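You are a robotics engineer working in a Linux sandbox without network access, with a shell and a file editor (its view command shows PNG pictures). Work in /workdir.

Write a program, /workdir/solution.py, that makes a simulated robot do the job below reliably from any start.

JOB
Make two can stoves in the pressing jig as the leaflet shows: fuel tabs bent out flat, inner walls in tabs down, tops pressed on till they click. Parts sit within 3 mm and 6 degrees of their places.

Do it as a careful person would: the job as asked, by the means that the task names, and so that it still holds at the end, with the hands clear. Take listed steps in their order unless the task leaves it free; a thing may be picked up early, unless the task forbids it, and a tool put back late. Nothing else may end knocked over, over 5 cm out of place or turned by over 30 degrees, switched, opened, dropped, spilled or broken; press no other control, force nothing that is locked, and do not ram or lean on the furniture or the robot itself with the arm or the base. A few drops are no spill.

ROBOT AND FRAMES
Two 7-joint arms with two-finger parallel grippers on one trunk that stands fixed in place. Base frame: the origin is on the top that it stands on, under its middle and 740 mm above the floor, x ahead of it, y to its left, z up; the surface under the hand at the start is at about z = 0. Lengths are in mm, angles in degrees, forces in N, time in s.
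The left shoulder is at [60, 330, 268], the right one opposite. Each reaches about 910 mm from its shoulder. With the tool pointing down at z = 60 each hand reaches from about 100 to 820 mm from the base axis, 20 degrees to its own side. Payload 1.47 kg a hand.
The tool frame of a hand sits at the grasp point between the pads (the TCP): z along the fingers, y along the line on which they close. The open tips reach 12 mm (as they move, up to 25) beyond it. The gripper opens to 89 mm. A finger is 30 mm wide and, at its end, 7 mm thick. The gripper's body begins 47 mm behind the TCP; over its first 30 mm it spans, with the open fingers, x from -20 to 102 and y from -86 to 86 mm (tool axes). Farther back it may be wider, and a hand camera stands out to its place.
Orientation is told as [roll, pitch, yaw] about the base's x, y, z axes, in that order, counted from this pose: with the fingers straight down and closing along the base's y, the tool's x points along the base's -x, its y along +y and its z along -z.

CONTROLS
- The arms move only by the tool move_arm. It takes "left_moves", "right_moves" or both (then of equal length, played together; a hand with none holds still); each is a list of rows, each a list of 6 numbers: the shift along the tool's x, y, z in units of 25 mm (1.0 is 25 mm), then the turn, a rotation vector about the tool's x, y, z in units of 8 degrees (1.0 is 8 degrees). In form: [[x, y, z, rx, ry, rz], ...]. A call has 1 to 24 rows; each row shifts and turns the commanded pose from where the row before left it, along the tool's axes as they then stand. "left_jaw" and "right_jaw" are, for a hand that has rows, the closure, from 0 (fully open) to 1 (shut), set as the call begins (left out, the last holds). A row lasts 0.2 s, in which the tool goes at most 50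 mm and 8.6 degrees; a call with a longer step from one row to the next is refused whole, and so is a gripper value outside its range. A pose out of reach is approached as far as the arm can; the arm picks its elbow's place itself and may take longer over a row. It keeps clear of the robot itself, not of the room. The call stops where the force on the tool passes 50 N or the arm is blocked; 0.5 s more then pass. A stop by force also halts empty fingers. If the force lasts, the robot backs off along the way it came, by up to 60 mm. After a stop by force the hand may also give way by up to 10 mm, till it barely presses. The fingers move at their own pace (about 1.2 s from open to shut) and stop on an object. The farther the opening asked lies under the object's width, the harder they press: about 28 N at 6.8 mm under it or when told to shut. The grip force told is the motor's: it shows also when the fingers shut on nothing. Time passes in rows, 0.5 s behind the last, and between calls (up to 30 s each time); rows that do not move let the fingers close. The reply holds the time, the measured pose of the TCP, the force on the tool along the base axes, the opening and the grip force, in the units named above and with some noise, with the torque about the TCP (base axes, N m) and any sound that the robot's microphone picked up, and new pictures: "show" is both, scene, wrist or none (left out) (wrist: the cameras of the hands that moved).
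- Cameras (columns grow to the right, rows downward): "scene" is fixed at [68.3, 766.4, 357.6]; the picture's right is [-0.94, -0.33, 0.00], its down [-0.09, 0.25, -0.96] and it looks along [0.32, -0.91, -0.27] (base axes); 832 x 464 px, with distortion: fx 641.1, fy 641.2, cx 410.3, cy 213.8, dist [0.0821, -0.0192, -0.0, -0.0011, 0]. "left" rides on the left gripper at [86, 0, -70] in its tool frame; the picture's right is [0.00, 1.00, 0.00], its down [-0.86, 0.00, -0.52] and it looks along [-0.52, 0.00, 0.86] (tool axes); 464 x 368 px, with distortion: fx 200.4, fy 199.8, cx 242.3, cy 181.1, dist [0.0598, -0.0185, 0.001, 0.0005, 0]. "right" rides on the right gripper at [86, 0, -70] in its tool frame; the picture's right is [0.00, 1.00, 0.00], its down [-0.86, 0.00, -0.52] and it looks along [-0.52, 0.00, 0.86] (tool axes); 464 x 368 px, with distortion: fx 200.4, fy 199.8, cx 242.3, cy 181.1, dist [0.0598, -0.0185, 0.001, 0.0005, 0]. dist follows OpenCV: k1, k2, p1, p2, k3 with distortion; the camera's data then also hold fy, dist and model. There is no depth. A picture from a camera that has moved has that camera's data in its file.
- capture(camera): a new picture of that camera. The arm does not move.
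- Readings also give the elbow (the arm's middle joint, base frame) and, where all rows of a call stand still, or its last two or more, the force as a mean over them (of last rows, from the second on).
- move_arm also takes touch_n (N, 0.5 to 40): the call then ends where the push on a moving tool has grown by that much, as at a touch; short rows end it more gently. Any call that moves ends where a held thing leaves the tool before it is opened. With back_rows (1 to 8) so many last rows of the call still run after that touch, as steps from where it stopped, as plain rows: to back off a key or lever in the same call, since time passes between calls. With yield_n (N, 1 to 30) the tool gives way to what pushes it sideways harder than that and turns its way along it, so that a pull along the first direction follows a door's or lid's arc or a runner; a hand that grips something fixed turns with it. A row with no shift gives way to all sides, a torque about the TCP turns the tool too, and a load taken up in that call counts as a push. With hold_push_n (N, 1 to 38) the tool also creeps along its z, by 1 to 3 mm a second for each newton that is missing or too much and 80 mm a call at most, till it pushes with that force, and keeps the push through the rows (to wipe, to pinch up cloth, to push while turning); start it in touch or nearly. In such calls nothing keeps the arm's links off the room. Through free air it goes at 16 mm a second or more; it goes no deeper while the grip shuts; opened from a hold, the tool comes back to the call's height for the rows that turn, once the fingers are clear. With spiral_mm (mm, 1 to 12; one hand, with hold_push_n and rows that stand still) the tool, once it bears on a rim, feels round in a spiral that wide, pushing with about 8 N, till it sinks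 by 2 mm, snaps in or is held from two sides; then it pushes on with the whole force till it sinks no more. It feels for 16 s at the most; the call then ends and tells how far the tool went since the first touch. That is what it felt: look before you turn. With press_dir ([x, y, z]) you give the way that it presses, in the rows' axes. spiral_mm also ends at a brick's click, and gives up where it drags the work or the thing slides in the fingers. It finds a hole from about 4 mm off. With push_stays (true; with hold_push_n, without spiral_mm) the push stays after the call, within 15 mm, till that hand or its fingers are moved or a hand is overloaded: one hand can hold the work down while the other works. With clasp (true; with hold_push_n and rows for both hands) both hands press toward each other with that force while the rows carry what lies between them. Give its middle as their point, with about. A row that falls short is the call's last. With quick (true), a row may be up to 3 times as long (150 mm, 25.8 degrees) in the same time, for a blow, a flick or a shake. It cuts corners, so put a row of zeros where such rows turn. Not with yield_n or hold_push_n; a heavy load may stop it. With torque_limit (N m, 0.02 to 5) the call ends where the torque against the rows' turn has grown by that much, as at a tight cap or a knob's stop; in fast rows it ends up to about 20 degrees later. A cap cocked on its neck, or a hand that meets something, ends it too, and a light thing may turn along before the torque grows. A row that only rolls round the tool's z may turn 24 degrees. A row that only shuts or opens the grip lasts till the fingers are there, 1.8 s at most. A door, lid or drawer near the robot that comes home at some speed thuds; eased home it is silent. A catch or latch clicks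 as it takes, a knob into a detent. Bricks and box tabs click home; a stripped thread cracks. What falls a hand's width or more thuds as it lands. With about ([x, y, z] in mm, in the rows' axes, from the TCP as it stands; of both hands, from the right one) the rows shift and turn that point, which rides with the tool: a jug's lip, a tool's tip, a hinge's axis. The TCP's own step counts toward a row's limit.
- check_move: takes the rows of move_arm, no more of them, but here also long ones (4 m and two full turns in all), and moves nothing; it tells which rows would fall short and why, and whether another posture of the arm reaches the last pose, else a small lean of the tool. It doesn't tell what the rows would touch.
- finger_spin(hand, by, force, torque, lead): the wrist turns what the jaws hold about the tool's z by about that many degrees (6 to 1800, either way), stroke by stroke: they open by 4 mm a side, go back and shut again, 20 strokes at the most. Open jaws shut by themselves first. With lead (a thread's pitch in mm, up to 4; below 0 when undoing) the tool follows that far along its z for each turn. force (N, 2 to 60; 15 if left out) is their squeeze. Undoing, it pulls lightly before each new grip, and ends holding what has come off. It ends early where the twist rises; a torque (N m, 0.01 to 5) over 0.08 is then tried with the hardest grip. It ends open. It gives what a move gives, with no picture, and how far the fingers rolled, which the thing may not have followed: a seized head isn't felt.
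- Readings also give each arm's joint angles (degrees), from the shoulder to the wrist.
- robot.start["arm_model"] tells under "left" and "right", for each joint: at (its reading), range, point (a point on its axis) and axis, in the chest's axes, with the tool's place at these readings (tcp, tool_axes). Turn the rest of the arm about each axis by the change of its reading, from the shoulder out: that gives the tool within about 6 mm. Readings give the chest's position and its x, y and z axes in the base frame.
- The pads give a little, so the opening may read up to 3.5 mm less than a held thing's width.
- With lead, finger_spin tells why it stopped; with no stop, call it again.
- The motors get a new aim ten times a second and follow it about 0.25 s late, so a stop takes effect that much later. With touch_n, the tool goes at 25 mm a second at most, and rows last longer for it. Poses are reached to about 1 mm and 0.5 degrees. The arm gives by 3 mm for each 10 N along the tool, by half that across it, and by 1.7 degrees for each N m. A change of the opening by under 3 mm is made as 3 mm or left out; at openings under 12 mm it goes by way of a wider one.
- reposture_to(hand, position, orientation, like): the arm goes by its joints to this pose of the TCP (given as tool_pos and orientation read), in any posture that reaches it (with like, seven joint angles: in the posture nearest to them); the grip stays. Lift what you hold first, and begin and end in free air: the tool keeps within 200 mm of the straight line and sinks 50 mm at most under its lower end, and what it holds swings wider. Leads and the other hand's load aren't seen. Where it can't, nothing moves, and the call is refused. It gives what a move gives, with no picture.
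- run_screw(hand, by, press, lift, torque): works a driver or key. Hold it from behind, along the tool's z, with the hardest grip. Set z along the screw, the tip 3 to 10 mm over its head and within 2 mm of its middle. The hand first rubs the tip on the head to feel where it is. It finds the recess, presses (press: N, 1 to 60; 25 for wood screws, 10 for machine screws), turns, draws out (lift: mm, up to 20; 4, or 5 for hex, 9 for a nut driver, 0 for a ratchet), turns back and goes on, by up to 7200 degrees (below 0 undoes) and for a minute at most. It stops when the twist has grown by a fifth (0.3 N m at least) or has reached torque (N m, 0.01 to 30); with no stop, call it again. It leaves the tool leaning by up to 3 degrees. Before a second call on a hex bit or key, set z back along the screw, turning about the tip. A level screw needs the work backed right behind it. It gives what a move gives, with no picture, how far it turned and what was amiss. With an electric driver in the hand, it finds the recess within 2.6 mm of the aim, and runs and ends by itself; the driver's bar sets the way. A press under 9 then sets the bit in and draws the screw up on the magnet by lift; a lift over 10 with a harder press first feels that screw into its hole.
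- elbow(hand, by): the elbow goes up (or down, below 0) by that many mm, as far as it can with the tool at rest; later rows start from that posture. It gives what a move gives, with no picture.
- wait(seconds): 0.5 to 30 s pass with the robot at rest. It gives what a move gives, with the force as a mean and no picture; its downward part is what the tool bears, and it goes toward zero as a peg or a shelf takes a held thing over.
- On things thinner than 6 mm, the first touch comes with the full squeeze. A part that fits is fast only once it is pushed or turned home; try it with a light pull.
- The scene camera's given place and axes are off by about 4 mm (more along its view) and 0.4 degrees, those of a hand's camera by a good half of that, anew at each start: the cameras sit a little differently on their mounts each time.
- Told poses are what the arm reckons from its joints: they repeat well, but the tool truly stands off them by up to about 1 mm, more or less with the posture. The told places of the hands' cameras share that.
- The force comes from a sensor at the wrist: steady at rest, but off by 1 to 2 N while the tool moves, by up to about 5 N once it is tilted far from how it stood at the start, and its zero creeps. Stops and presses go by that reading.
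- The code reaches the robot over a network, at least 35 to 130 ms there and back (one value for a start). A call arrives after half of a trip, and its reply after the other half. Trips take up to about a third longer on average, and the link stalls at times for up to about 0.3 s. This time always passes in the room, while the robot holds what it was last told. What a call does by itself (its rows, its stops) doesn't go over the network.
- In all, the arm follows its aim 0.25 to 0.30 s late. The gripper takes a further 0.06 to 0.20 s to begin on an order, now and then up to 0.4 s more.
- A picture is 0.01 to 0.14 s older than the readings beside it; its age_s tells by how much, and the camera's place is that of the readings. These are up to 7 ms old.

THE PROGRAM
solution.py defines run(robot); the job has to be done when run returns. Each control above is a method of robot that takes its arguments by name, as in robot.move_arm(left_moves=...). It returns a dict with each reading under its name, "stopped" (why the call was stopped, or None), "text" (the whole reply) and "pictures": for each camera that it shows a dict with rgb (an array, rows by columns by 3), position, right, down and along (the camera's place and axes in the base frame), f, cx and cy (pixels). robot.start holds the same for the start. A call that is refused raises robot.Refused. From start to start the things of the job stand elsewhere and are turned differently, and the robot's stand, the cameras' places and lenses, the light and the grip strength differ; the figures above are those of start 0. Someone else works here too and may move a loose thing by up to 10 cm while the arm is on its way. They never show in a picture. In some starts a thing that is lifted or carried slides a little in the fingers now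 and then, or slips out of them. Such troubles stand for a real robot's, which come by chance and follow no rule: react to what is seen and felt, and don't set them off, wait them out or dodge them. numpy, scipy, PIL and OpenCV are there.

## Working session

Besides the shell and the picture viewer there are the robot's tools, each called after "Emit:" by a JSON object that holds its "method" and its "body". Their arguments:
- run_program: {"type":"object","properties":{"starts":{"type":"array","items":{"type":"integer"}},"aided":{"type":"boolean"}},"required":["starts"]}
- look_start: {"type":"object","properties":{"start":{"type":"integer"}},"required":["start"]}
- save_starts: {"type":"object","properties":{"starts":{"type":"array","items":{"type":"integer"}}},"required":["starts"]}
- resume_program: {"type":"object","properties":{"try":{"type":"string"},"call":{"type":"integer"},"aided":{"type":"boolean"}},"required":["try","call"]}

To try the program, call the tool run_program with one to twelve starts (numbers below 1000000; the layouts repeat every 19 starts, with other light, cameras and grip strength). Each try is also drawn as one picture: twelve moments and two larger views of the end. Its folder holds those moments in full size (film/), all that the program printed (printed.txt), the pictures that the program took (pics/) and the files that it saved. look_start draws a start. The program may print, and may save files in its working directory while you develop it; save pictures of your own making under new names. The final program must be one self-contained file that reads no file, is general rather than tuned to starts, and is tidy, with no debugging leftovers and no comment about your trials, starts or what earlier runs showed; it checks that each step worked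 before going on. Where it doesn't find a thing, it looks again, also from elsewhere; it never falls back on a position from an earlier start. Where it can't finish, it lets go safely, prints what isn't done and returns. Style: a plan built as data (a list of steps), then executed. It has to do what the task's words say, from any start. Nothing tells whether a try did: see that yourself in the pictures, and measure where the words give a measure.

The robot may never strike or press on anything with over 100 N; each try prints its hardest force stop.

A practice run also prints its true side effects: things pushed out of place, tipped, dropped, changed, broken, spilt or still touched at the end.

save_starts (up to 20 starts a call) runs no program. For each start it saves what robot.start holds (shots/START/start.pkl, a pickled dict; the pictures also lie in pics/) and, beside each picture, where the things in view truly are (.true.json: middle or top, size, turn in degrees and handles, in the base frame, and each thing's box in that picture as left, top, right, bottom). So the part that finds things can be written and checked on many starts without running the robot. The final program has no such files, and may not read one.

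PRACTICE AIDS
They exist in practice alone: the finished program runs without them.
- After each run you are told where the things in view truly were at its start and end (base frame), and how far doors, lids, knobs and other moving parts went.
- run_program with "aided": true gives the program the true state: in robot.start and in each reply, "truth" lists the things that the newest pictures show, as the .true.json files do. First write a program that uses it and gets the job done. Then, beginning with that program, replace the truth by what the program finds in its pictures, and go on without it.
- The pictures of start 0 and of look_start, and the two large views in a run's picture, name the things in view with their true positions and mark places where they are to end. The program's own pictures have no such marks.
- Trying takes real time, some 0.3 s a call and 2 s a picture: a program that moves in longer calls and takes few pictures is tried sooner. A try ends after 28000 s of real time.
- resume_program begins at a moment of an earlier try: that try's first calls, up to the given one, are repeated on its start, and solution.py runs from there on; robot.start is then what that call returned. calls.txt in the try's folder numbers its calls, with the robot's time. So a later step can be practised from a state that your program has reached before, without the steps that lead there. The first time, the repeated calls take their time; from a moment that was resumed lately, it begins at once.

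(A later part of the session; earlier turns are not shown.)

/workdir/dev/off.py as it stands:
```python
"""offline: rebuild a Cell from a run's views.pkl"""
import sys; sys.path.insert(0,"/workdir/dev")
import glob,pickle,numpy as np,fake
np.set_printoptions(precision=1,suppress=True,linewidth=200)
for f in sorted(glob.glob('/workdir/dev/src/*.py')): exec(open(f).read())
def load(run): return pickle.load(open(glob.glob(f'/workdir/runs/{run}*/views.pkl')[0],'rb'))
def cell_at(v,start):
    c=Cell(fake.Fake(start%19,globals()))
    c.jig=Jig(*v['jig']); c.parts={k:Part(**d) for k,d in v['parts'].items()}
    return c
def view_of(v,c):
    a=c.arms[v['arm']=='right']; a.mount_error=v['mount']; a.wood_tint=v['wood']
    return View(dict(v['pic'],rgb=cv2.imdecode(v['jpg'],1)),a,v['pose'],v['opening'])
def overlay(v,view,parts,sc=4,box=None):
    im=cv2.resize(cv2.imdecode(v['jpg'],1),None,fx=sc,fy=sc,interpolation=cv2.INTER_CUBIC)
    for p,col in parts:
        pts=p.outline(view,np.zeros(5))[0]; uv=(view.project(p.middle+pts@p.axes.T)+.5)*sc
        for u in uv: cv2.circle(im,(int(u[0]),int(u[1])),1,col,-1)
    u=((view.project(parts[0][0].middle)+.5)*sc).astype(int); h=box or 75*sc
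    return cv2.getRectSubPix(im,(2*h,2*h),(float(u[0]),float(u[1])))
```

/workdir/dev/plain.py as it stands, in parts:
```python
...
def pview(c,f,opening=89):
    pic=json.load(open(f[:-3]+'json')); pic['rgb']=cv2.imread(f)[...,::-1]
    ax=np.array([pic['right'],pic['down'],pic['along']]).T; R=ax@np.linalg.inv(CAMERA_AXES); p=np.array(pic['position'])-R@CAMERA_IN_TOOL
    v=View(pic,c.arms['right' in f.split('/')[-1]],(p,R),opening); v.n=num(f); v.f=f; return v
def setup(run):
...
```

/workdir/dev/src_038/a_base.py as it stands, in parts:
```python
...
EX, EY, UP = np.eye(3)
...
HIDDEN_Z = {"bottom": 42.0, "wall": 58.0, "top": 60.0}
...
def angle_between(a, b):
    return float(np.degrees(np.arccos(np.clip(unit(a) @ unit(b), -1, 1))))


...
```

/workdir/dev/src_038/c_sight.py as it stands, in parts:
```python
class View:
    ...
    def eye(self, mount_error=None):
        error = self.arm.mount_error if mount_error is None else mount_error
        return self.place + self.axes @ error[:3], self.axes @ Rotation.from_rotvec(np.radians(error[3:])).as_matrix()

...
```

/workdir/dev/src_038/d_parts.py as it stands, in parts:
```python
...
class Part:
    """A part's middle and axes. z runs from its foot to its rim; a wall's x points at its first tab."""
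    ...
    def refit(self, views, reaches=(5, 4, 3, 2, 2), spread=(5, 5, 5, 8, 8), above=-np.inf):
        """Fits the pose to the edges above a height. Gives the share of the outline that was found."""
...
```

```bash
cd /workdir; sed -n 1000,1380p solution.py
```

```text
        """How far points are from everything known, save the given arm and part."""
        gaps = [cylinder_distance(points, np.array([x, y, 0]), UP, radius, height) for x, y, radius, height in COLUMNS]
        if arm:
            p, R = self.other(arm).pose()
            gaps.append(cylinder_distance(points, p + 25 * R[:, 2], -R[:, 2], 105, 300))
        left_out = [without] + [hand.held for hand in self.arms]
        gaps += [part.distance(points) for part in self.parts.values() if not (part in left_out or part.lost)]
        if self.jig is None:
            return np.minimum(np.min(gaps, 0), points[..., 2] - 60)
        local = self.jig.local(points)
        gaps += [points[..., 2], TABLE_HALF - np.abs(points[..., 1] - self.jig.middle[1]),
                 box_distance(local, [*np.negative(BOARD_HALF), -9], [*BOARD_HALF, BOARD_Z]),
                 box_distance(local, [*np.negative(JIG_HALF), -9], [*JIG_HALF, JIG_Z]),
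                 box_distance(local, [RAIL_X, -BOARD_HALF[1], -9], [*BOARD_HALF, RAIL_Z]),
                 np.maximum((LEAFLET_X + LEAFLET_SLOPE * local[..., 2] - local[..., 0]) / np.hypot(1, LEAFLET_SLOPE),
                            local[..., 2] - LEAFLET_Z)]
        gaps += [cylinder_distance(local, np.array([POST_X, y, 0]), UP, POST_RADIUS, POST_Z) for y in (-POST_Y, POST_Y)]
        return np.min(gaps, 0)

    def room(self, arm, p, R, outline, without=None):
        """How much room a hand with this outline has in each of these poses."""
        return self.distance(p[:, None] + outline @ np.swapaxes(R, 1, 2), arm, without).min(1)

    def free_spots(self, arm):
        """Places on the board with room all round, in this arm's easy reach and clear of the jig. The best first."""
        x, y = grid(np.arange(-110, 111, 10), np.arange(-330, 331, 10))
        spots = self.jig.point(x, y, BOARD_Z)
        ring = np.vstack([radius * heading(np.arange(0, 360, 30)) for radius in (0, 25, 50, 62)]) + 18 * UP
        blocked = np.maximum(17 - self.distance(spots[:, None] + ring), 0).sum(1)
        reach = np.linalg.norm((spots - arm.chain.points[0])[:, :2], axis=1)
        awkward = np.maximum(np.abs(reach - 400) - 90, 0) / 4 + np.abs(spots[:, 1]) / 25
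        cost = blocked + awkward + 100 * (np.abs(y) < 150)
        for _ in range(6):
            best = spots[np.argmin(cost)]
            cost[np.linalg.norm(spots - best, axis=1) < 45] = np.inf
            yield best

    def survey(self):
        """Pictures from above, from other places than last time. Till the jig is known, of the middle only."""
        self.surveys += 1
        places, views = SURVEY_PLACES[self.surveys % 2], []
        places, middle = (places, self.jig.middle[1]) if self.jig else (places[1:], 0)
        for arm in self.arms:
            own, R = [], tool_axes(90 * arm.side, 15)
            for x, y in places:
                with suppress(NoWay):
                    arm.go(np.array([x, middle + y * arm.side, 340]) - R @ CAMERA_IN_TOOL, R)
                    own.append(arm.picture())
            if not own:
                raise Trouble(f"the {arm.name} camera does not get over the table")
            arm.wood_tint = np.median(np.vstack([view.tint[view.clear > 0] for view in own]), 0)
            views += own
        return views

    def find_jig(self):
        """Finds the jig in a survey, and calibrates both hand cameras on its outline."""
        self.note_jig(Jig.search(self.survey()))
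        if self.jig is None:
            raise Trouble("the jig is not in sight")
        for arm in self.arms[::-1]:
            own = arm.look_at(self.jig.point(0, 0, JIG_Z), 4, 185, all_round=True)
            if len(own) < 3 or not self.refit_jig(own, (12, 8, 5, 3, 2, 2, 2), 10, calibrate=True):
                raise Trouble("the jig's outline does not fit the pictures")
        self.jig_in_doubt = False

    def refit_jig(self, views, *settings, **options):
        views = [view.without(self.parts.values()) for view in views]
        return self.note_jig(self.jig.fitted(views, *settings, **options))

    def note_jig(self, jig):
        """Notes the jig's new place, if it was made out. What stands on the board goes along."""
        if jig and self.jig:
            for part in self.parts.values():
                local = self.jig.local(part.middle)
                if np.all(np.abs(local[:2]) < BOARD_HALF):
                    part.middle = jig.point(*local)
            self.creep += (jig.middle - self.jig.middle) * (not self.jig_in_doubt)
        self.jig = jig or self.jig
        return jig is not None

    def close_ups(self, place, count=3):
        """Pictures of a place from the hand that gets at it best, or else from the other one."""
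        def fitness(arm):
            return min(len(arm.viewpoints(place, 135).p), 70) + arm.side * place[1] / 10 + 30 * (not arm.parked())

        views = []
        for arm in sorted(self.arms, key=fitness, reverse=True):
            if len(views) < 2:
                views += arm.look_at(place, count - len(views))
        if len(views) < 2:
            raise Trouble("no camera gets a good view of a place")
        return views

    def seat(self, part):
        return level(self.jig.well(part.colour), SEAT_Z[part.kind])

    def in_stove(self, part):
        return np.linalg.norm((part.middle - self.seat(part))[:2]) < 12

    def recognise(self, place):
        """Looks closely at a place, and notes the part that is there. One off to a side gets a look of its own."""
        for _ in range(3):
            on_jig = np.all(np.abs(self.jig.local(place)[:2]) < JIG_HALF)
            views = self.close_ups(level(place, 50) if on_jig else place)
            seen = identify(views, place, (WELL_Z, JIG_Z) if on_jig else (7,))
            if seen is None or np.linalg.norm((seen.middle - place)[:2]) < MOST_OFF_AIM:
                return seen and self.note_part(seen, views)
            place = level(seen.middle, place[2])
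        return None

    def note_part(self, seen, views):
        """Notes a sighting, unless a known part is in that place, or this part proves to be still elsewhere."""
        part = self.parts.get((seen.colour, seen.kind), seen)
        if any(not other.lost and np.linalg.norm(other.middle - seen.middle) < 11 for other in self.parts.values()):
            return None
        if part is not seen and not part.lost and self.measure(part):
            return None
        part.middle, part.axes, part.lost, part.failed_grips = seen.middle, seen.axes, False, ()
        part.flat_tabs = 3 if part.flat_tabs == 3 else 0
        part.stand_straight(views)
        if part.shape.tube:
            part.find_tabs(views)
        return self.parts.setdefault((part.colour, part.kind), part)

    def search_table(self, missing, thorough):
        """Surveys the table, and looks at likely places while anything is missing: if thorough, at known ones too."""
        for place in likely_places(self.survey(), self.jig):
            known = any(np.linalg.norm((part.middle - place)[:2]) < 34 for part in self.parts.values() if not part.lost)
            if missing() and (thorough or not known):
                self.recognise(place)

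    def measure(self, part):
        """Measures a part where it is expected. Tells whether it is there."""
        views = self.close_ups(part.middle + 8 * UP)
        if np.linalg.norm((part.middle - self.jig.middle)[:2]) < 100:
            self.refit_jig(views)
        seen = replace(part)
        if self.in_stove(part):
            fit = seen.locate if part.kind == "bottom" else seen.refit
            part.fresh = fit(views, above=HIDDEN_Z[part.kind]) > LEAST_IN_STOVE[part.kind]
        else:
            alike = seen.locate(views) > LEAST_OUTLINE and seen.paint(views) == part.colour
            part.fresh = alike and np.linalg.norm(seen.middle - part.middle) < MOST_OFF_AIM
            seen.stand_straight(views)
            if seen.shape.tube:
                seen.find_tabs(views, part.axes)
        if part.fresh:
            part.middle, part.axes, part.lettering = seen.middle, seen.axes, seen.lettering
        return part.fresh

    def find(self, colour, kind):
        """A part with its present pose, wherever it has got to: also down in its stove."""
        part = self.parts[colour, kind]
        part.lost = part.lost or not (part.fresh or self.measure(part))
        for thorough in (False, False, True):
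            if part.lost:
                self.search_table(lambda: part.lost, thorough)
            if part.lost:
                part.middle, part.axes = self.seat(part), swing(part.crown, UP) @ part.axes
                part.lost = not self.measure(part)
        if part.lost:
            raise Trouble(f"the {part} is not to be found")
        part.fresh = False
        return part

    def look_again(self):
        """Finds the loose parts anew, after a hand has met something or a part has fallen."""
        try:
            for part in sorted(self.parts.values(), key=lambda part: not part.lost):
                if part.lost or not self.in_stove(part):
                    part.fresh = False
                    self.find(part.colour, part.kind)
        finally:
            self.parts_in_doubt = False


@dataclass
class Grips:
    """Tool poses to take a part in where it is span wide, each with a gap to come in with and a worth."""
    p: np.ndarray
    R: np.ndarray
    span: float
    gap: np.ndarray
    worth: np.ndarray
    approach: np.ndarray


def grips_from_above(part, depths, closing=None, leans=(0,)):
    """Grips with the tips so far below the part's upper end, closing any way or the given one."""
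    up = part.upper_axis
    spin, depth, gap, lean = grid(np.arange(0, 360, 15) if closing is None else (0, 180), depths, (14, 9, 6), leans)
    R = turn(up, spin) @ frame(-up, EX if closing is None else np.cross(closing, up)) @ turn(EY, lean)
    p = part.middle + (part.shape.height / 2 - depth)[:, None] * up - reach_of_tips(part.shape.width) * R[:, :, 2]
    return Grips(p, R, part.shape.width, gap, gap - 1.5 * np.abs(depth - depths[0]) - np.abs(lean) / 3, up)


def grips_aslant(part):
    """Grips that also get at a standing part close to an arm's column."""
    return grips_from_above(part, np.array([0.6, 0.52]) * part.shape.height, leans=(0, 15, -15, 30, 42))


def grips_past_tabs(wall):
    """Grips on a wall with its tabs up. They lean if they can, so that the pads' edges pass well under two tabs."""
    attitudes = np.array([(lean, spin) for lean in (30, 20, 40) for spin in (0, -10, 10)] + [(12, 0), (6, 0), (0, 0)])
    tab, attitude, flip, length, gap = grid(range(3), range(len(attitudes)), (0, 180), (18, 13), (21, 13, 8))
    lean, spin = attitudes[attitude].T
    R = wall.axes @ tool_axes(120 * tab + spin, lean)
    past_axis = np.interp(lean, (0, 20, 40), (3.5, -1, -3.5)) - np.abs(spin) / 10
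    edge = wall.middle + wall.shape.height / 2 * wall.axis + past_axis[:, None] * unit(np.cross(R[:, :, 1], -wall.axis))
    p = edge - 15 * R[:, :, 0] + (length - reach_of_tips(wall.shape.width))[:, None] * R[:, :, 2]
    worth = length + np.minimum(gap, 17) * 1.5 - (lean - 30) ** 2 / 20 - np.abs(spin) - flip / 60
    return Grips(p, R @ turn(UP, flip), wall.shape.width, gap, worth, wall.axis)


def grips_across(part):
    """Grips on a lying part, which leave its crown free for the other hand and keep off a wall's tabs."""
    roll, past_axis, gap = grid((0, -15, 15, -30, 30), (8, 4), (24, 16, 10))
    down = frame(part.crown, -UP)[:, 0]
    R = turn(part.crown, roll) @ frame(down, -part.crown)
    on_axis = part.middle + 9 * part.shape.tube * part.crown
    p = on_axis + (past_axis - reach_of_tips(part.shape.width))[:, None] * R[:, :, 2]
    return Grips(p, R, part.shape.width, gap, gap + 3 * past_axis - np.abs(roll) / 3, -down)


def grips_endwise(part):
    """Grips on a lying part by its two ends."""
    roll, flip, past_axis, gap = grid((0, -20, 20, -40, 40), (0, 180), (4, 0), (14, 8))
    down = frame(part.crown, -UP)[:, 0]
    R = turn(part.crown, roll) @ frame(down, np.cross(part.crown, down)) @ turn(UP, flip)
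    p = part.middle + (past_axis - reach_of_tips(part.shape.height))[:, None] * R[:, :, 2]
    return Grips(p, R, part.shape.height, gap, gap + past_axis - np.abs(roll) / 3, -down)


def rank_grips(cell, part, grips, later):
    """The grips that a hand gets to, as (arm, index), the best first."""
    room = np.zeros(len(grips.p))
    for gap in np.unique(grips.gap):
        some = grips.gap == gap
        outline = np.vstack([hand_points(grips.span + gap), hand_points(grips.span)])
        room[some] = np.min([cell.room(None, grips.p[some] + back * grips.approach, grips.R[some], outline, part)
                             for back in (0, 15, 30, APPROACH)], 0)
    free = np.flatnonzero(room > 0)
    p, R, options = grips.p[free], grips.R[free], []
    for arm in cell.arms if len(free) else ():
        before = p + APPROACH * grips.approach
        margin, q = arm.ease((arm.raised(before, R), R), (before, R), (p, R))
        worth = (grips.worth[free] + 4 * np.minimum(room[free], 8) + np.minimum(margin, 30) / 3 - arm.joint_way(q) / 60
                 + arm.side * part.middle[1] / 25 + 5 * (not arm.parked()) + (later(arm, p, R) if later else 0))
        for hand, axes in part.failed_grips:
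            alike = np.abs(np.sum(R * axes, 1)).min(1) > 0.97
            worth -= (5 + 25 * alike) if hand is arm else 10 * alike
        options += [(worth[i], arm, free[i]) for i in np.flatnonzero((margin > 3) & np.isfinite(worth))]
    return [option[1:] for option in sorted(options, key=lambda option: -option[0])]


def pick_up(cell, part, grips, later=None):
    """Takes a part in the best grip, by either hand. later(arm, p, R) adds how well grips suit what follows."""
    options = rank_grips(cell, part, grips, later)
    while options:
        arm, i = options[0]
        try:
            arm.go(grips.p[i] + APPROACH * grips.approach, grips.R[i])
        except NoWay:
            options = [(hand, k) for hand, k in options if hand is not arm or np.sum(grips.R[k] * grips.R[i]) < 2.9]
            continue
        part.failed_grips += ((arm, grips.R[i]),)
        check_still_there(arm, part)
        arm.set_jaws(grips.span + grips.gap[i])
        if not arm.settle(grips.p[i], touch=5):
            if np.linalg.norm(arm.pose()[0] - grips.p[i]) > 2.5:
                arm.move(grips.p[i] + APPROACH * grips.approach)
                raise Bump(f"the fingers met something on their way to the {part}")
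            arm.move(arm.pose()[0] + grips.approach, grips.R[i])
        arm.take_hold(part, grips.span)
        arm.move(arm.aim[0] + APPROACH * grips.approach, step=15, rest=2)
        part.failed_grips = ()
        return arm
    raise NoWay(f"no hand gets at the {part}")


def take_from_above(cell, part, depths, at_tab=False, later=None):
    """Takes a standing part along its axis. From an awkward place it is first moved to a free spot."""
    def take():
        return pick_up(cell, part, grips_from_above(part, depths, part.tab(part.flat_tabs) if at_tab else None), later)

    with suppress(NoWay):
        return take()
    set_down(cell, pick_up(cell, part, grips_aslant(part)))
    if angle_between(cell.find(part.colour, part.kind).crown, UP) > 45:
        raise Trouble(f"the {part} has tipped over")
    return take()


def check_still_there(arm, part):
    seen = replace(part)
    found = seen.refit([arm.picture()], (5, 3, 2), (3, 3, 0.5, 0.5, 0.5))
    if found < 0.25 or np.linalg.norm(seen.middle - part.middle) > 6:
        raise Trouble(f"the {part} is no longer where it was")


def check_hold(arm, view):
    """Looks whether the part has slid in the fingers, and allows for that. Tells whether it was made out.

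    One picture tells distance less well than direction, so a small shift along the line of sight counts less.
    """
    part, fits = arm.held, []
    for reaches, tilt in (((7, 5, 3), 4), ((7, 5, 3, 2), 0.01), ((14, 10, 7, 5, 3), 0.01)):
        seen = replace(part)
        seen.refit([view], reaches, (4, 4, 4, tilt, tilt))
        fits.append((seen.refit([view], (3, 2, 2), (2, 2, 2, 3, 3)), seen))
    found, seen = max(fits, key=lambda fit: fit[0] - 0.02 * np.linalg.norm(fit[1].middle - part.middle))
    if found > LEAST_OUTLINE:
        seen.line_up([view], part.axis, 4.5)
        ray = unit(part.middle - view.place)
        farther = (seen.middle - part.middle) @ ray
        arm.note_hold(seen.middle - 0.7 * farther * (abs(farther) < 3.5) * ray, seen.axes)
    return found > LEAST_OUTLINE


def check_aim(cell, arm):
    """Corrects the hold and the jig's place by a last look, since the board is loose."""
    view = arm.picture()
    if not check_hold(arm, view):
        raise Trouble(f"the {arm.held} does not sit in the fingers as it should")
    if not cell.refit_jig([view], spread=1.5):
        cell.jig_in_doubt = True
        raise Trouble("the jig is no longer where it was")


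def resting_axes(arm):
    """The held part's axes as it is put down: on the end away from the hand, or lying if it is held across."""
    along = arm.held.in_tool[1][2, 2]
    down = np.sign(along) * arm.held.axis if abs(along) > 0.6 else arm.pose()[1][:, 2]
    return swing(down, -UP) @ arm.held.axes


def carry_over(cell, arm, middle, height):
    """Brings the held part to a height over a place, turned about the vertical as suits the arm best."""
    part = arm.held
    p, R = arm.pose_for(middle, turn(UP, np.arange(0, 360, 15)) @ resting_axes(arm))
    margin, q = arm.ease((arm.raised(p + height * UP, R), R), (p, R))
    room = np.min([cell.room(arm, p, R, hand_points(arm.span + gap)) for gap in (0, 14)], 0)
    worth = np.minimum(margin, 35) + 2 * np.minimum(room, 20) - arm.joint_way(q) / 15
    for i in np.argsort(-worth)[:8]:
        if margin[i] > 3:
            with suppress(NoWay):
                return arm.go(p[i] + height * UP, R[i])
    raise NoWay(f"the {arm.name} arm cannot bring the {part} to its place")


def hold_over(arm, middle):
    """Holds the part with its middle at a place in free air, and takes the force there as zero."""
    if not arm.settle(*arm.pose_for(middle, resting_axes(arm)), touch=5):
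        raise Bump(f"the {arm.held} cannot be brought to its place")
    arm.tare()


def lower_part(arm, z, force, step=0.8):
    """Lowers the held part's middle to a height. Tells whether this force stopped it earlier."""
    return arm.feel_down(z + arm.pose()[0][2] - arm.held.middle[2], force, step)


def release(arm):
    arm.aim = arm.pose()[0], arm.aim[1]
    arm.let_go()
    arm.move(arm.aim[0] + APPROACH * UP, step=15)


def set_down(cell, arm):
    """Puts the held part on a free spot of the board."""
    part = arm.held
    height = part.shape.height / 2 if abs(resting_axes(arm)[2, 2]) > 0.9 else part.shape.width / 2 + 3
    for spot in cell.free_spots(arm):
        middle = spot + height * UP
        try:
            carry_over(cell, arm, middle, 25)
            check_hold(arm, arm.picture())
            hold_over(arm, middle + 7 * UP)
        except (NoWay, Bump):
            continue
        if not lower_part(arm, middle[2] - 10, 2.0, 1.5):
```

```bash
cd /workdir/dev; cat > m703.py <<'EOF'
from plain import *
for run,xy in (('039_start703',(322,-121)),('039_start701',(323,-121)),('039_start706',(325,-121))):
    c,fs,sv=setup(run)
    vs=[pview(c,f) for f in fs[-3:]]
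    for z0 in (55,57,62):
        p=Part('top','yellow',np.array([*xy,z0],float),np.eye(3))
        found=p.refit(vs,above=HIDDEN_Z['top'])
        print(run,'from z',z0,'->',p.middle.round(1),'tilt',round(angle_between(p.axis,UP),1),'outline',round(found,2))
EOF
python3 m703.py
```

```text
039_start703 from z 55 -> [ 322.4 -120.4   56.4] tilt 0.7 outline 0.82
039_start703 from z 57 -> [ 322.5 -120.3   56.4] tilt 1.0 outline 0.78
039_start703 from z 62 -> [ 322.5 -120.3   56.5] tilt 0.9 outline 0.85
039_start701 from z 55 -> [ 323.2 -121.1   56.4] tilt 0.3 outline 0.86
039_start701 from z 57 -> [ 323.2 -121.1   56.5] tilt 0.3 outline 0.87
039_start701 from z 62 -> [ 323.2 -121.1   56.5] tilt 0.3 outline 0.86
039_start706 from z 55 -> [ 325.3 -120.7   56.5] tilt 1.0 outline 0.77
039_start706 from z 57 -> [ 325.3 -120.7   56.5] tilt 1.0 outline 0.78
039_start706 from z 62 -> [ 325.3 -120.7   56.5] tilt 1.0 outline 0.81
```

Emit:
{"method": "run_program", "body": {"starts": [712,713,714,715,716,717,718], "aided": false}}

```text
start 712: the program ran to its end; ended at 1355 s after 949 calls; force stops 0; side effects: none; picture: runs/040_start712/film.png
truly, at the start (base frame, mm): green can bottom middle [358.0, -245.0, 23.0], turned -157.0 degrees; green inner wall middle [221.0, 149.0, 27.0], turned 107.0 degrees; yellow can bottom middle [442.0, -77.0, 23.0], turned 159.0 degrees; yellow inner wall middle [192.0, -262.0, 27.0], turned 179.0 degrees; green can top middle [317.0, 219.0, 27.0], turned 41.0 degrees; yellow can top middle [335.0, -355.0, 27.0], turned -90.0 degrees; two dot green fuel tab middle [243.0, 152.0, 42.0], turned to 25.0 degrees (shut 0.0, open 90.0); pressing jig middle [335.0, -55.0, 24.0], turned -90.0 degrees; one dot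 yellow fuel tab middle [209.0, -276.0, 42.0], turned to 25.0 degrees (shut 0.0, open 90.0); stove making board middle [335.0, -55.0, 15.0], turned -90.0 degrees; stove leaflet middle [609.0, -42.0, 133.0], turned -90.0 degrees
truly, at the end (base frame, mm): green can bottom middle [335.0, 9.0, 43.0], turned -141.0 degrees; green inner wall middle [397.0, 146.0, 27.0], turned 154.0 degrees; yellow can bottom middle [334.0, -121.0, 43.0], turned 144.0 degrees; yellow inner wall middle [192.0, -262.0, 27.0], turned 179.0 degrees; green can top middle [317.0, 219.0, 27.0], turned 41.0 degrees; yellow can top middle [335.0, -355.0, 27.0], turned -90.0 degrees; green camp t-shirt middle [596.0, -485.0, 35.0], its own corners (two of the hem, then the upper outer ends) [[677.0, -490.0, 2.0], [601.0, -508.0, 1.0], [580.0, -386.0, 1.0], [657.0, -558.0, 3.0]], the middle of its top edge [504.0, -433.0, 2.0], 17% lying open; checked dish towel middle [636.0, 402.0, 24.0], its own corners [[645.0, 270.0, 1.0], [587.0, 369.0, 1.0], [707.0, 518.0, 1.0], [689.0, 361.0, 14.0]], 19% lying open; cooker leaflet middle [529.0, 855.0, 243.0], turned -90.0 degrees
truly, parts that move: two dot green fuel tab turns from 0 (shut) to 90 (open) degrees: 25 at the start, 25 to 25 on the way, 25 at the end; one dot yellow fuel tab turns from 0 (shut) to 90 (open) degrees: 25 at the start, 25 to 25 on the way, 25 at the end; one dot green fuel tab turns from 0 (shut) to 90 (open) degrees: 25 at the start, 25 to 25 on the way, 25 at the end; three dot green fuel tab turns from 0 (shut) to 90 (open) degrees: 25 at the start, 25 to 25 on the way, 25 at the end; two dot yellow fuel tab turns from 0 (shut) to 90 (open) degrees: 25 at the start, 25 to 25 on the way, 25 at the end; three dot yellow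 fuel tab turns from 0 (shut) to 90 (open) degrees: 25 at the start, 25 to 25 on the way, 25 at the end
Trouble at 'bend tab 1 of the green wall flat': the jig is no longer where it was
Trouble at 'bend tab 1 of the green wall flat': the jig is no longer where it was
Trouble at 'bend tab 1 of the green wall flat': the jig is no longer where it was
Trouble at 'bend tab 1 of the green wall flat': the jig is no longer where it was
Trouble at 'bend tab 1 of the green wall flat': the jig is no longer where it was
Trouble at 'bend tab 1 of the green wall flat': the jig is no longer where it was
Not done: bend tab 1 of the green wall flat; bend tab 2 of the green wall flat; bend tab 3 of the green wall flat; turn the yellow wall tabs down; bend tab 1 of the yellow wall flat; bend tab 2 of the yellow wall flat; bend tab 3 of the yellow wall flat; put the green wall into its bottom; put the yellow wall into its bottom; put the green top on; press the green top till it clicks; put the yellow top on; press the yellow top till it clicks

start 713: the program ran to its end; ended at 1894 s after 1417 calls; force stops 0; side effects: none; picture: runs/040_start713/film.png
truly, at the start (base frame, mm): green can bottom middle [329.0, -285.0, 23.0], turned -141.0 degrees; green inner wall middle [125.0, 84.0, 24.0], turned 61.0 degrees; yellow can bottom middle [380.0, 111.0, 23.0], turned 70.0 degrees; yellow inner wall middle [215.0, -295.0, 27.0], turned 90.0 degrees; green can top middle [261.0, 289.0, 22.0], turned -129.0 degrees; yellow can top middle [285.0, -405.0, 27.0], turned -90.0 degrees; stove leaflet middle [564.0, -176.0, 133.0], turned -91.0 degrees; pressing jig middle [285.0, -105.0, 24.0], turned -90.0 degrees; stove making board middle [285.0, -105.0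, 15.0], turned -90.0 degrees; checked dish towel middle [586.0, 352.0, 24.0], its own corners [[595.0, 220.0, 1.0], [537.0, 319.0, 1.0], [657.0, 468.0, 1.0], [638.0, 311.0, 14.0]], 19% lying open; one dot yellow fuel tab middle [202.0, -312.0, 42.0], turned to 25.0 degrees (shut 0.0, open 90.0); two dot green fuel tab middle [135.0, 70.0, 44.0], turned to 25.0 degrees (shut 0.0, open 90.0)
truly, at the end (base frame, mm): green can bottom middle [270.0, -40.0, 43.0], turned -95.0 degrees; green inner wall middle [270.0, -40.0, 48.0], turned 38.0 degrees; yellow can bottom middle [273.0, -170.0, 43.0], turned 40.0 degrees; yellow inner wall middle [274.0, -170.0, 48.0], turned 127.0 degrees; green can top middle [270.0, -40.0, 57.0], turned -90.0 degrees; yellow can top middle [273.0, -170.0, 57.0], turned -75.0 degrees; green camp t-shirt middle [546.0, -535.0, 35.0], its own corners (two of the hem, then the upper outer ends) [[627.0, -539.0, 2.0], [551.0, -558.0, 1.0], [530.0, -436.0, 1.0], [607.0, -608.0, 3.0]], the middle of its top edge [454.0, -483.0, 2.0], 17% lying open; checked dish towel middle [586.0, 352.0, 24.0], its own corners [[595.0, 220.0, 1.0], [537.0, 319.0, 1.0], [657.0, 468.0, 1.0], [638.0, 311.0, 14.0]], 19% lying open
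truly, parts that move: one dot yellow fuel tab turns from 0 (shut) to 90 (open) degrees: 25 at the start, 25 to 92.4 on the way, 92 at the end; two dot green fuel tab turns from 0 (shut) to 90 (open) degrees: 25 at the start, 25 to 87.7 on the way, 87.7 at the end; one dot green fuel tab turns from 0 (shut) to 90 (open) degrees: 25 at the start, 25 to 88.9 on the way, 88.9 at the end; three dot yellow fuel tab turns from 0 (shut) to 90 (open) degrees: 25 at the start, 25 to 92.6 on the way, 92.6 at the end; three dot green fuel tab turns from 0 (shut) to 90 (open) degrees: 25 at the start, 25 to 88.3 on the way, 88.3 at the end; two dot yellow fuel tab turns from 0 (shut) to 90 (open) degrees: 25 at the start, 25 to 87.7 on the way, 87.7 at the end

start 714: the program ran to its end; ended at 1965 s after 1378 calls; force stops 0; side effects: none; picture: runs/040_start714/film.png
truly, at the start (base frame, mm): green can bottom middle [395.0, -255.0, 23.0], turned -90.0 degrees; green inner wall middle [265.0, 135.0, 27.0], turned 90.0 degrees; yellow can bottom middle [351.0, 155.0, 23.0], turned -166.0 degrees; yellow inner wall middle [188.0, -230.0, 27.0], turned 61.0 degrees; green can top middle [338.0, 329.0, 24.0], turned -96.0 degrees; yellow can top middle [315.0, -235.0, 27.0], turned 69.0 degrees; stove leaflet middle [608.0, -60.0, 133.0], turned -91.0 degrees; pressing jig middle [335.0, -55.0, 24.0], turned -90.0 degrees; stove making board middle [335.0, -55.0, 15.0], turned -90.0 degrees; one dot green fuel tab middle [251.0, 118.0, 42.0], turned to 25.0 degrees (shut 0.0, open 90.0); checked dish towel middle [636.0, 402.0, 24.0], its own corners [[645.0, 270.0, 1.0], [587.0, 369.0, 1.0], [707.0, 518.0, 1.0], [689.0, 361.0, 14.0]], 19%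 lying open
truly, at the end (base frame, mm): green can bottom middle [322.0, 10.0, 43.0], turned -76.0 degrees; yellow can bottom middle [320.0, -121.0, 43.0], turned -166.0 degrees; yellow inner wall middle [320.0, -121.0, 48.0], turned 81.0 degrees; green can top middle [322.0, 10.0, 57.0], turned 143.0 degrees; yellow can top middle [320.0, -121.0, 57.0], turned 68.0 degrees; green camp t-shirt middle [596.0, -485.0, 35.0], its own corners (two of the hem, then the upper outer ends) [[677.0, -490.0, 2.0], [601.0, -508.0, 1.0], [580.0, -386.0, 1.0], [657.0, -558.0, 3.0]], the middle of its top edge [504.0, -433.0, 2.0], 17% lying open; checked dish towel middle [636.0, 402.0, 24.0], its own corners [[645.0, 270.0, 1.0], [587.0, 369.0, 1.0], [707.0, 518.0, 1.0], [689.0, 361.0, 14.0]], 19% lying open; cooker leaflet middle [529.0, 855.0, 243.0], turned -90.0 degrees
truly, parts that move: one dot green fuel tab turns from 0 (shut) to 90 (open) degrees: 25 at the start, 25 to 92.3 on the way, 92.3 at the end; two dot green fuel tab turns from 0 (shut) to 90 (open) degrees: 25 at the start, 25 to 88 on the way, 88 at the end; three dot green fuel tab turns from 0 (shut) to 90 (open) degrees: 25 at the start, 25 to 92.6 on the way, 92.5 at the end; one dot yellow fuel tab turns from 0 (shut) to 90 (open) degrees: 25 at the start, 25 to 87.8 on the way, 87.8 at the end; three dot yellow fuel tab turns from 0 (shut) to 90 (open) degrees: 25 at the start, 25 to 88.1 on the way, 88.1 at the end; two dot yellow fuel tab turns from 0 (shut) to 90 (open) degrees: 25 at the start, 25 to 88.8 on the way, 88.8 at the end

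start 715: the program ran to its end; ended at 1906 s after 1367 calls; force stops 0; side effects: none; picture: runs/040_start715/film.png
truly, at the start (base frame, mm): green can bottom middle [331.0, -137.0, 23.0], turned 175.0 degrees; green inner wall middle [214.0, 222.0, 27.0], turned -21.0 degrees; yellow can bottom middle [436.0, 86.0, 23.0], turned 85.0 degrees; yellow inner wall middle [226.0, -138.0, 27.0], turned 169.0 degrees; green can top middle [300.0, 364.0, 27.0], turned -32.0 degrees; yellow can top middle [335.0, -255.0, 27.0], turned -90.0 degrees; one dot yellow fuel tab middle [240.0, -155.0, 42.0], turned to 25.0 degrees (shut 0.0, open 90.0); pressing jig middle [335.0, 45.0, 24.0], turned -90.0 degrees; stove leaflet middle [609.0, 14.0, 133.0], turned -89.0 degrees; stove making board middle [335.0, 45.0, 15.0], turned -90.0 degrees; two dot green fuel tab middle [203.0, 203.0, 42.0], turned to 25.0 degrees (shut 0.0, open 90.0)
truly, at the end (base frame, mm): green can bottom middle [321.0, 111.0, 43.0], turned -124.0 degrees; yellow can bottom middle [322.0, -20.0, 43.0], turned 84.0 degrees; yellow inner wall middle [322.0, -20.0, 48.0], turned -27.0 degrees; green can top middle [321.0, 111.0, 57.0], turned -32.0 degrees; yellow can top middle [322.0, -20.0, 57.0], turned -61.0 degrees; green camp t-shirt middle [596.0, -385.0, 35.0], its own corners (two of the hem, then the upper outer ends) [[677.0, -389.0, 2.0], [601.0, -408.0, 1.0], [580.0, -286.0, 1.0], [657.0, -458.0, 3.0]], the middle of its top edge [504.0, -332.0, 2.0], 17% lying open; checked dish towel middle [636.0, 502.0, 24.0], its own corners [[645.0, 370.0, 1.0], [587.0, 469.0, 1.0], [707.0, 618.0, 1.0], [688.0, 462.0, 14.0]], 19% lying open
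truly, parts that move: one dot yellow fuel tab turns from 0 (shut) to 90 (open) degrees: 25 at the start, 25 to 92.6 on the way, 92.6 at the end; two dot green fuel tab turns from 0 (shut) to 90 (open) degrees: 25 at the start, 25 to 88 on the way, 88 at the end; one dot green fuel tab turns from 0 (shut) to 90 (open) degrees: 25 at the start, 25 to 88.2 on the way, 88.2 at the end; three dot yellow fuel tab turns from 0 (shut) to 90 (open) degrees: 25 at the start, 25 to 92.9 on the way, 92.9 at the end; two dot yellow fuel tab turns from 0 (shut) to 90 (open) degrees: 25 at the start, 25 to 92.9 on the way, 92.9 at the end; three dot green fuel tab turns from 0 (shut) to 90 (open) degrees: 25 at the start, 25 to 87.6 on the way, 87.6 at the end

start 716: the program ran to its end; ended at 1903 s after 1400 calls; force stops 0; side effects: none; picture: runs/040_start716/film.png
truly, at the start (base frame, mm): green can bottom middle [436.0, -218.0, 23.0], turned 87.0 degrees; green inner wall middle [228.0, 99.0, 27.0], turned 26.0 degrees; yellow can bottom middle [358.0, 88.0, 23.0], turned 139.0 degrees; yellow inner wall middle [265.0, -295.0, 27.0], turned 90.0 degrees; green can top middle [362.0, 285.0, 23.0], turned -173.0 degrees; yellow can top middle [335.0, -405.0, 27.0], turned -90.0 degrees; three dot green fuel tab middle [243.0, 115.0, 42.0], turned to 25.0 degrees (shut 0.0, open 90.0); two dot green fuel tab middle [234.0, 78.0, 42.0], turned to 25.0 degrees (shut 0.0, open 90.0); pressing jig middle [335.0, -105.0, 24.0], turned -90.0 degrees; one dot green fuel tab middle [207.0, 104.0, 42.0], turned to 25.0 degrees (shut 0.0, open 90.0); stove making board middle [335.0, -105.0, 15.0], turned -90.0 degrees; stove leaflet middle [610.0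, -74.0, 133.0], turned -92.0 degrees; one dot yellow fuel tab middle [252.0, -312.0, 42.0], turned to 25.0 degrees (shut 0.0, open 90.0)
truly, at the end (base frame, mm): green can bottom middle [325.0, -41.0, 43.0], turned 101.0 degrees; green inner wall middle [325.0, -41.0, 48.0], turned 96.0 degrees; yellow can bottom middle [322.0, -171.0, 43.0], turned 152.0 degrees; yellow inner wall middle [322.0, -172.0, 48.0], turned -26.0 degrees; green can top middle [325.0, -41.0, 57.0], turned 126.0 degrees; yellow can top middle [322.0, -171.0, 57.0], turned -31.0 degrees; green camp t-shirt middle [596.0, -535.0, 35.0], its own corners (two of the hem, then the upper outer ends) [[677.0, -539.0, 2.0], [601.0, -558.0, 1.0], [580.0, -436.0, 1.0], [657.0, -608.0, 3.0]], the middle of its top edge [504.0, -482.0, 2.0], 17% lying open; checked dish towel middle [636.0, 352.0, 24.0], its own corners [[645.0, 220.0, 1.0], [587.0, 319.0, 1.0], [707.0, 468.0, 1.0], [688.0, 312.0, 14.0]], 19% lying open
truly, parts that move: three dot green fuel tab turns from 0 (shut) to 90 (open) degrees: 25 at the start, 25 to 92.1 on the way, 92.1 at the end; two dot green fuel tab turns from 0 (shut) to 90 (open) degrees: 25 at the start, 25 to 88.1 on the way, 88.1 at the end; one dot green fuel tab turns from 0 (shut) to 90 (open) degrees: 25 at the start, 25 to 88.4 on the way, 88.4 at the end; one dot yellow fuel tab turns from 0 (shut) to 90 (open) degrees: 25 at the start, 25 to 92.4 on the way, 92.4 at the end; three dot yellow fuel tab turns from 0 (shut) to 90 (open) degrees: 25 at the start, 25 to 87.5 on the way, 87.5 at the end; two dot yellow fuel tab turns from 0 (shut) to 90 (open) degrees: 25 at the start, 25 to 87.4 on the way, 87.4 at the end

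start 717: the program ran to its end; ended at 2054 s after 1456 calls; force stops 0; side effects: none; picture: runs/040_start717/film.png
truly, at the start (base frame, mm): green can bottom middle [377.0, -244.0, 23.0], turned -90.0 degrees; green inner wall middle [165.0, 152.0, 23.0], turned 20.0 degrees; yellow can bottom middle [445.0, -30.0, 23.0], turned 155.0 degrees; yellow inner wall middle [205.0, -247.0, 27.0], turned -142.0 degrees; green can top middle [349.0, 230.0, 27.0], turned -136.0 degrees; yellow can top middle [335.0, -355.0, 27.0], turned -90.0 degrees; stove leaflet middle [608.0, -61.0, 133.0], turned -88.0 degrees; pressing jig middle [335.0, -55.0, 24.0], turned -90.0 degrees; stove making board middle [335.0, -55.0, 15.0], turned -90.0 degrees; checked dish towel middle [636.0, 402.0, 24.0], its own corners [[645.0, 270.0, 1.0], [587.0, 369.0, 1.0], [707.0, 518.0, 1.0], [688.0, 362.0, 14.0]], 19% lying open; green camp t-shirt middle [596.0, -485.0, 35.0], its own corners (two of the hem, then the upper outer ends) [[677.0, -489.0, 2.0], [601.0, -508.0, 1.0], [580.0, -386.0, 1.0], [657.0, -558.0, 3.0]], the middle of its top edge [504.0, -432.0, 2.0], 17% lying open
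truly, at the end (base frame, mm): green can bottom middle [321.0, 11.0, 43.0], turned -30.0 degrees; green inner wall middle [321.0, 10.0, 48.0], turned 47.0 degrees; yellow can bottom middle [321.0, -121.0, 43.0], turned 139.0 degrees; yellow inner wall middle [322.0, -121.0, 48.0], turned 81.0 degrees; green can top middle [321.0, 11.0, 57.0], turned 166.0 degrees; yellow can top middle [321.0, -121.0, 57.0], turned -92.0 degrees; green camp t-shirt middle [596.0, -485.0, 35.0], its own corners (two of the hem, then the upper outer ends) [[677.0, -489.0, 2.0], [601.0, -508.0, 1.0], [580.0, -386.0, 1.0], [657.0, -558.0, 3.0]], the middle of its top edge [504.0, -432.0, 2.0], 17% lying open; checked dish towel middle [636.0, 402.0, 24.0], its own corners [[645.0, 270.0, 1.0], [587.0, 369.0, 1.0], [707.0, 518.0, 1.0], [688.0, 362.0, 14.0]], 19% lying open
truly, parts that move: one dot green fuel tab turns from 0 (shut) to 90 (open) degrees: 25 at the start, 25 to 87.7 on the way, 87.7 at the end; two dot green fuel tab turns from 0 (shut) to 90 (open) degrees: 25 at the start, 25 to 87.5 on the way, 87.5 at the end; three dot yellow fuel tab turns from 0 (shut) to 90 (open) degrees: 25 at the start, 25 to 89 on the way, 89 at the end; two dot yellow fuel tab turns from 0 (shut) to 90 (open) degrees: 25 at the start, 25 to 92.5 on the way, 92.5 at the end; three dot green fuel tab turns from 0 (shut) to 90 (open) degrees: 25 at the start, 25 to 88.4 on the way, 88.4 at the end; one dot yellow fuel tab turns from 0 (shut) to 90 (open) degrees: 25 at the start, 25 to 92.4 on the way, 92.4 at the end

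start 718: the program ran to its end; ended at 1936 s after 1454 calls; force stops 1, the hardest at 50 N; side effects: none; picture: runs/040_start718/film.png
truly, at the start (base frame, mm): green can bottom middle [358.0, -234.0, 23.0], turned -59.0 degrees; green inner wall middle [203.0, 120.0, 27.0], turned -29.0 degrees; yellow can bottom middle [340.0, 142.0, 23.0], turned 104.0 degrees; yellow inner wall middle [222.0, -242.0, 27.0], turned -144.0 degrees; green can top middle [353.0, 334.0, 23.0], turned 79.0 degrees; yellow can top middle [335.0, -355.0, 27.0], turned -90.0 degrees; stove leaflet middle [604.0, -82.0, 133.0], turned -91.0 degrees; pressing jig middle [335.0, -55.0, 24.0], turned -90.0 degrees; stove making board middle [335.0, -55.0, 15.0], turned -90.0 degrees; two dot green fuel tab middle [190.0, 103.0, 42.0], turned to 25.0 degrees (shut 0.0, open 90.0)
truly, at the end (base frame, mm): green can bottom middle [323.0, 11.0, 43.0], turned 1.0 degrees; green inner wall middle [323.0, 11.0, 48.0], turned 171.0 degrees; yellow can bottom middle [322.0, -120.0, 43.0], turned 118.0 degrees; yellow inner wall middle [322.0, -120.0, 48.0], turned -39.0 degrees; green can top middle [323.0, 11.0, 57.0], turned 17.0 degrees; yellow can top middle [322.0, -120.0, 57.0], turned -1.0 degrees; green camp t-shirt middle [596.0, -485.0, 35.0], its own corners (two of the hem, then the upper outer ends) [[677.0, -490.0, 2.0], [601.0, -508.0, 1.0], [580.0, -386.0, 1.0], [657.0, -558.0, 3.0]], the middle of its top edge [504.0, -433.0, 2.0], 17% lying open; checked dish towel middle [636.0, 402.0, 24.0], its own corners [[645.0, 270.0, 1.0], [587.0, 369.0, 1.0], [707.0, 518.0, 1.0], [689.0, 361.0, 14.0]], 19% lying open; cooker leaflet middle [529.0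, 855.0, 243.0], turned -90.0 degrees
truly, parts that move: two dot green fuel tab turns from 0 (shut) to 90 (open) degrees: 25 at the start, 25 to 92.1 on the way, 92.1 at the end; one dot green fuel tab turns from 0 (shut) to 90 (open) degrees: 25 at the start, 25 to 87.2 on the way, 87.2 at the end; three dot yellow fuel tab turns from 0 (shut) to 90 (open) degrees: 25 at the start, 25 to 92.3 on the way, 92.3 at the end; two dot yellow fuel tab turns from 0 (shut) to 90 (open) degrees: 25 at the start, 25 to 88.4 on the way, 88.4 at the end; three dot green fuel tab turns from 0 (shut) to 90 (open) degrees: 25 at the start, 25 to 92.2 on the way, 92.2 at the end; one dot yellow fuel tab turns from 0 (shut) to 90 (open) degrees: 25 at the start, 25 to 88.7 on the way, 88.7 at the end
```

```bash
cd /workdir/dev; cat piclist.py mont.py; python3 piclist.py /workdir/runs/040_start712 | tail -130 | cut -c1-140 | awk 'NR%1==0' | head -70; cat off.py
```

```text
import sys,glob
fs=sorted([f.split('/')[-1] for f in glob.glob(f'{sys.argv[1]}/pics/*.png')],key=lambda f:int(f.split('_')[0]))
print(' '.join(f.split('_')[0]+f.split('_')[1][0] for f in fs))
import sys,pickle,numpy as np
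from PIL import Image,ImageDraw
# usage: mont.py out cols scale crop(x0,y0,x1,y1|-) files...
out,cols,sc,crop=sys.argv[1],int(sys.argv[2]),float(sys.argv[3]),sys.argv[4]
ims=[]
for f in sys.argv[5:]:
    im=Image.fromarray(pickle.load(open(f,'rb'))['pic']['rgb']) if f.endswith('pkl') else Image.open(f).convert('RGB')
    if crop!='-': im=im.crop(tuple(map(int,crop.split(','))))
    im=im.resize((int(im.width*sc),int(im.height*sc)),Image.BICUBIC); ImageDraw.Draw(im).text((3,3),f.split('/')[-1],fill=(0,255,255)); ims.append(im)
W=max(i.width for i in ims);H=max(i.height for i in ims)
M=Image.new('RGB',(W*cols,H*((len(ims)+cols-1)//cols)))
for i,im in enumerate(ims): M.paste(im,((i%cols)*W,(i//cols)*H))
M.save(out)
000s 000l 000r 005l 008l 012l 017r 020r 024r 029r 035r 040r 045r 051l 057l 062l 067l 072l 075l 079l 082l 087r 090r 094r 098r 103l 107l 112l 
"""offline: rebuild a Cell from a run's views.pkl"""
import sys; sys.path.insert(0,"/workdir/dev")
import glob,pickle,numpy as np,fake
np.set_printoptions(precision=1,suppress=True,linewidth=200)
for f in sorted(glob.glob('/workdir/dev/src/*.py')): exec(open(f).read())
def load(run): return pickle.load(open(glob.glob(f'/workdir/runs/{run}*/views.pkl')[0],'rb'))
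def cell_at(v,start):
    c=Cell(fake.Fake(start%19,globals()))
    c.jig=Jig(*v['jig']); c.parts={k:Part(**d) for k,d in v['parts'].items()}
    return c
def view_of(v,c):
    a=c.arms[v['arm']=='right']; a.mount_error=v['mount']; a.wood_tint=v['wood']
    return View(dict(v['pic'],rgb=cv2.imdecode(v['jpg'],1)),a,v['pose'],v['opening'])
def overlay(v,view,parts,sc=4,box=None):
    im=cv2.resize(cv2.imdecode(v['jpg'],1),None,fx=sc,fy=sc,interpolation=cv2.INTER_CUBIC)
    for p,col in parts:
        pts=p.outline(view,np.zeros(5))[0]; uv=(view.project(p.middle+pts@p.axes.T)+.5)*sc
        for u in uv: cv2.circle(im,(int(u[0]),int(u[1])),1,col,-1)
    u=((view.project(parts[0][0].middle)+.5)*sc).astype(int); h=box or 75*sc
    return cv2.getRectSubPix(im,(2*h,2*h),(float(u[0]),float(u[1])))
```

```bash
cd /workdir/dev; python3 piclist.py /workdir/runs/040_start712; ls /workdir/runs/040_start712/pics | wc -l; grep -n capture /workdir/runs/040_start712/calls.txt | wc -l; grep capture /workdir/runs/040_start712/calls.txt | awk '{printf "%s ",$1}'; echo; ls /workdir/runs/040_start712/pics | grep png | tr '\n' ' '
```

```text
000s 000l 000r 005l 008l 012l 017r 020r 024r 029r 035r 040r 045r 051l 057l 062l 067l 072l 075l 079l 082l 087r 090r 094r 098r 103l 107l 112l 118r 123r 128r 133r 137r 142r 147r 151r 157r 162r 166r 170r 176l 181l 185l 191r 195r 200r 204r 215r 243r 247r 252r 256r 260r 265r 269r 278r 302r 306r 310r 315r 319r 323r 327r 348l 364l 368l 372l 376l 385l 390l 407l 410l 413l 416l 420r 423r 426r 429r 433r 439r 444r 448r 455l 460l 464l 470l 474l 479l 483l 487l 495l 500l 516l 519l 522l 525l 529r 532r 536r 539r 542r 547r 552r 556r 563l 568l 572l 578l 582l 587l 591l 595l 603l 608l 624l 627l 630l 633l 637r 640r 643r 646r 649r 654r 660r 664r 670l 675l 679l 686l 690l 694l 698l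 702l 712l 717l 733l 736l 739l 742l 746r 749r 752r 755r 758r 763r 769r 773r 779l 784l 788l 793l 797l 801l 806l 810l 818l 823l 838l 841l 844l 847l 852r 855r 858r 861r 864r 869r 874r 878r 884l 890l 894l 900l 904l 908l 912l 916l 926l 931l 947l 950l 953l 956l 960r 963r 966r 969r 972r 977r 982r 987r 993l 998l 1002l 1008l
392
193
4 7 10 14 17 20 24 29 33 37 42 47 51 55 59 62 65 68 72 75 78 81 85 89 93 98 102 106 110 114 118 122 126 131 135 139 143 148 152 156 161 165 169 173 183 209 213 217 221 225 229 233 241 264 268 272 276 280 284 288 307 322 326 330 334 342 347 363 366 369 372 376 379 382 385 389 394 399 403 409 414 418 424 428 432 436 440 448 453 468 471 474 477 481 484 487 490 493 498 503 507 513 518 522 528 532 536 540 544 552 557 572 575 578 581 585 588 591 594 597 602 607 611 617 622 626 632 636 640 644 648 658 663 678 681 684 687 691 694 697 700 703 708 713 717 723 728 732 737 741 745 749 753 761 766 781 784 787 790 794 797 800 803 806 811 816 820 826 831 835 841 845 849 853 857 867 872 887 890 893 896 900 903 906 909 912 917 922 926 932 937 941 947 
000_left.png 000_right.png 000_scene.png 005_left.png 008_left.png 012_left.png 017_right.png 020_right.png 024_right.png 029_right.png 035_right.png 040_right.png 045_right.png 051_left.png 057_left.png 062_left.png 067_left.png 072_left.png 075_left.png 079_left.png 082_left.png 087_right.png 090_right.png 094_right.png 098_right.png 1002_left.png 1008_left.png 103_left.png 107_left.png 112_left.png 118_right.png 123_right.png 128_right.png 133_right.png 137_right.png 142_right.png 147_right.png 151_right.png 157_right.png 162_right.png 166_right.png 170_right.png 176_left.png 181_left.png 185_left.png 191_right.png 195_right.png 200_right.png 204_right.png 215_right.png 243_right.png 247_right.png 252_right.png 256_right.png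 260_right.png 265_right.png 269_right.png 278_right.png 302_right.png 306_right.png 310_right.png 315_right.png 319_right.png 323_right.png 327_right.png 348_left.png 364_left.png 368_left.png 372_left.png 376_left.png 385_left.png 390_left.png 407_left.png 410_left.png 413_left.png 416_left.png 420_right.png 423_right.png 426_right.png 429_right.png 433_right.png 439_right.png 444_right.png 448_right.png 455_left.png 460_left.png 464_left.png 470_left.png 474_left.png 479_left.png 483_left.png 487_left.png 495_left.png 500_left.png 516_left.png 519_left.png 522_left.png 525_left.png 529_right.png 532_right.png 536_right.png 539_right.png 542_right.png 547_right.png 552_right.png 556_right.png 563_left.png 568_left.png 572_left.png 578_left.png 582_left.png 587_left.png 591_left.png 595_left.png 603_left.png 608_left.png 624_left.png 627_left.png 630_left.png 633_left.png 637_right.png 640_right.png 643_right.png 646_right.png 649_right.png 654_right.png 660_right.png 664_right.png 670_left.png 675_left.png 679_left.png 686_left.png 690_left.png 694_left.png 698_left.png 702_left.png 712_left.png 717_left.png 733_left.png 736_left.png 739_left.png 742_left.png 746_right.png 749_right.png 752_right.png 755_right.png 758_right.png 763_right.png 769_right.png 773_right.png 779_left.png 784_left.png 788_left.png 793_left.png 797_left.png 801_left.png 806_left.png 810_left.png 818_left.png 823_left.png 838_left.png 841_left.png 844_left.png 847_left.png 852_right.png 855_right.png 858_right.png 861_right.png 864_right.png 869_right.png 874_right.png 878_right.png 884_left.png 890_left.png 894_left.png 900_left.png 904_left.png 908_left.png 912_left.png 916_left.png 926_left.png 931_left.png 947_left.png 950_left.png 953_left.png 956_left.png 960_right.png 963_right.png 966_right.png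 969_right.png 972_right.png 977_right.png 982_right.png 987_right.png 993_left.png 998_left.png 
```

```bash
cd /workdir/dev; P=/workdir/runs/040_start712/pics; python3 mont.py m712.png 3 1.0 - $P/390_left.png $P/500_left.png $P/608_left.png $P/717_left.png $P/823_left.png $P/931_left.png; grep -n "def check_aim" -A9 src/f_moves.py
```

```text
144:def check_aim(cell, arm):
145-    """Corrects the hold and the jig's place by a last look, since the board is loose."""
146-    view = arm.picture()
147-    if not check_hold(arm, view):
148-        raise Trouble(f"the {arm.held} does not sit in the fingers as it should")
149-    if not cell.refit_jig([view], spread=1.5):
150-        cell.jig_in_doubt = True
151-        raise Trouble("the jig is no longer where it was")
152-
153-
```

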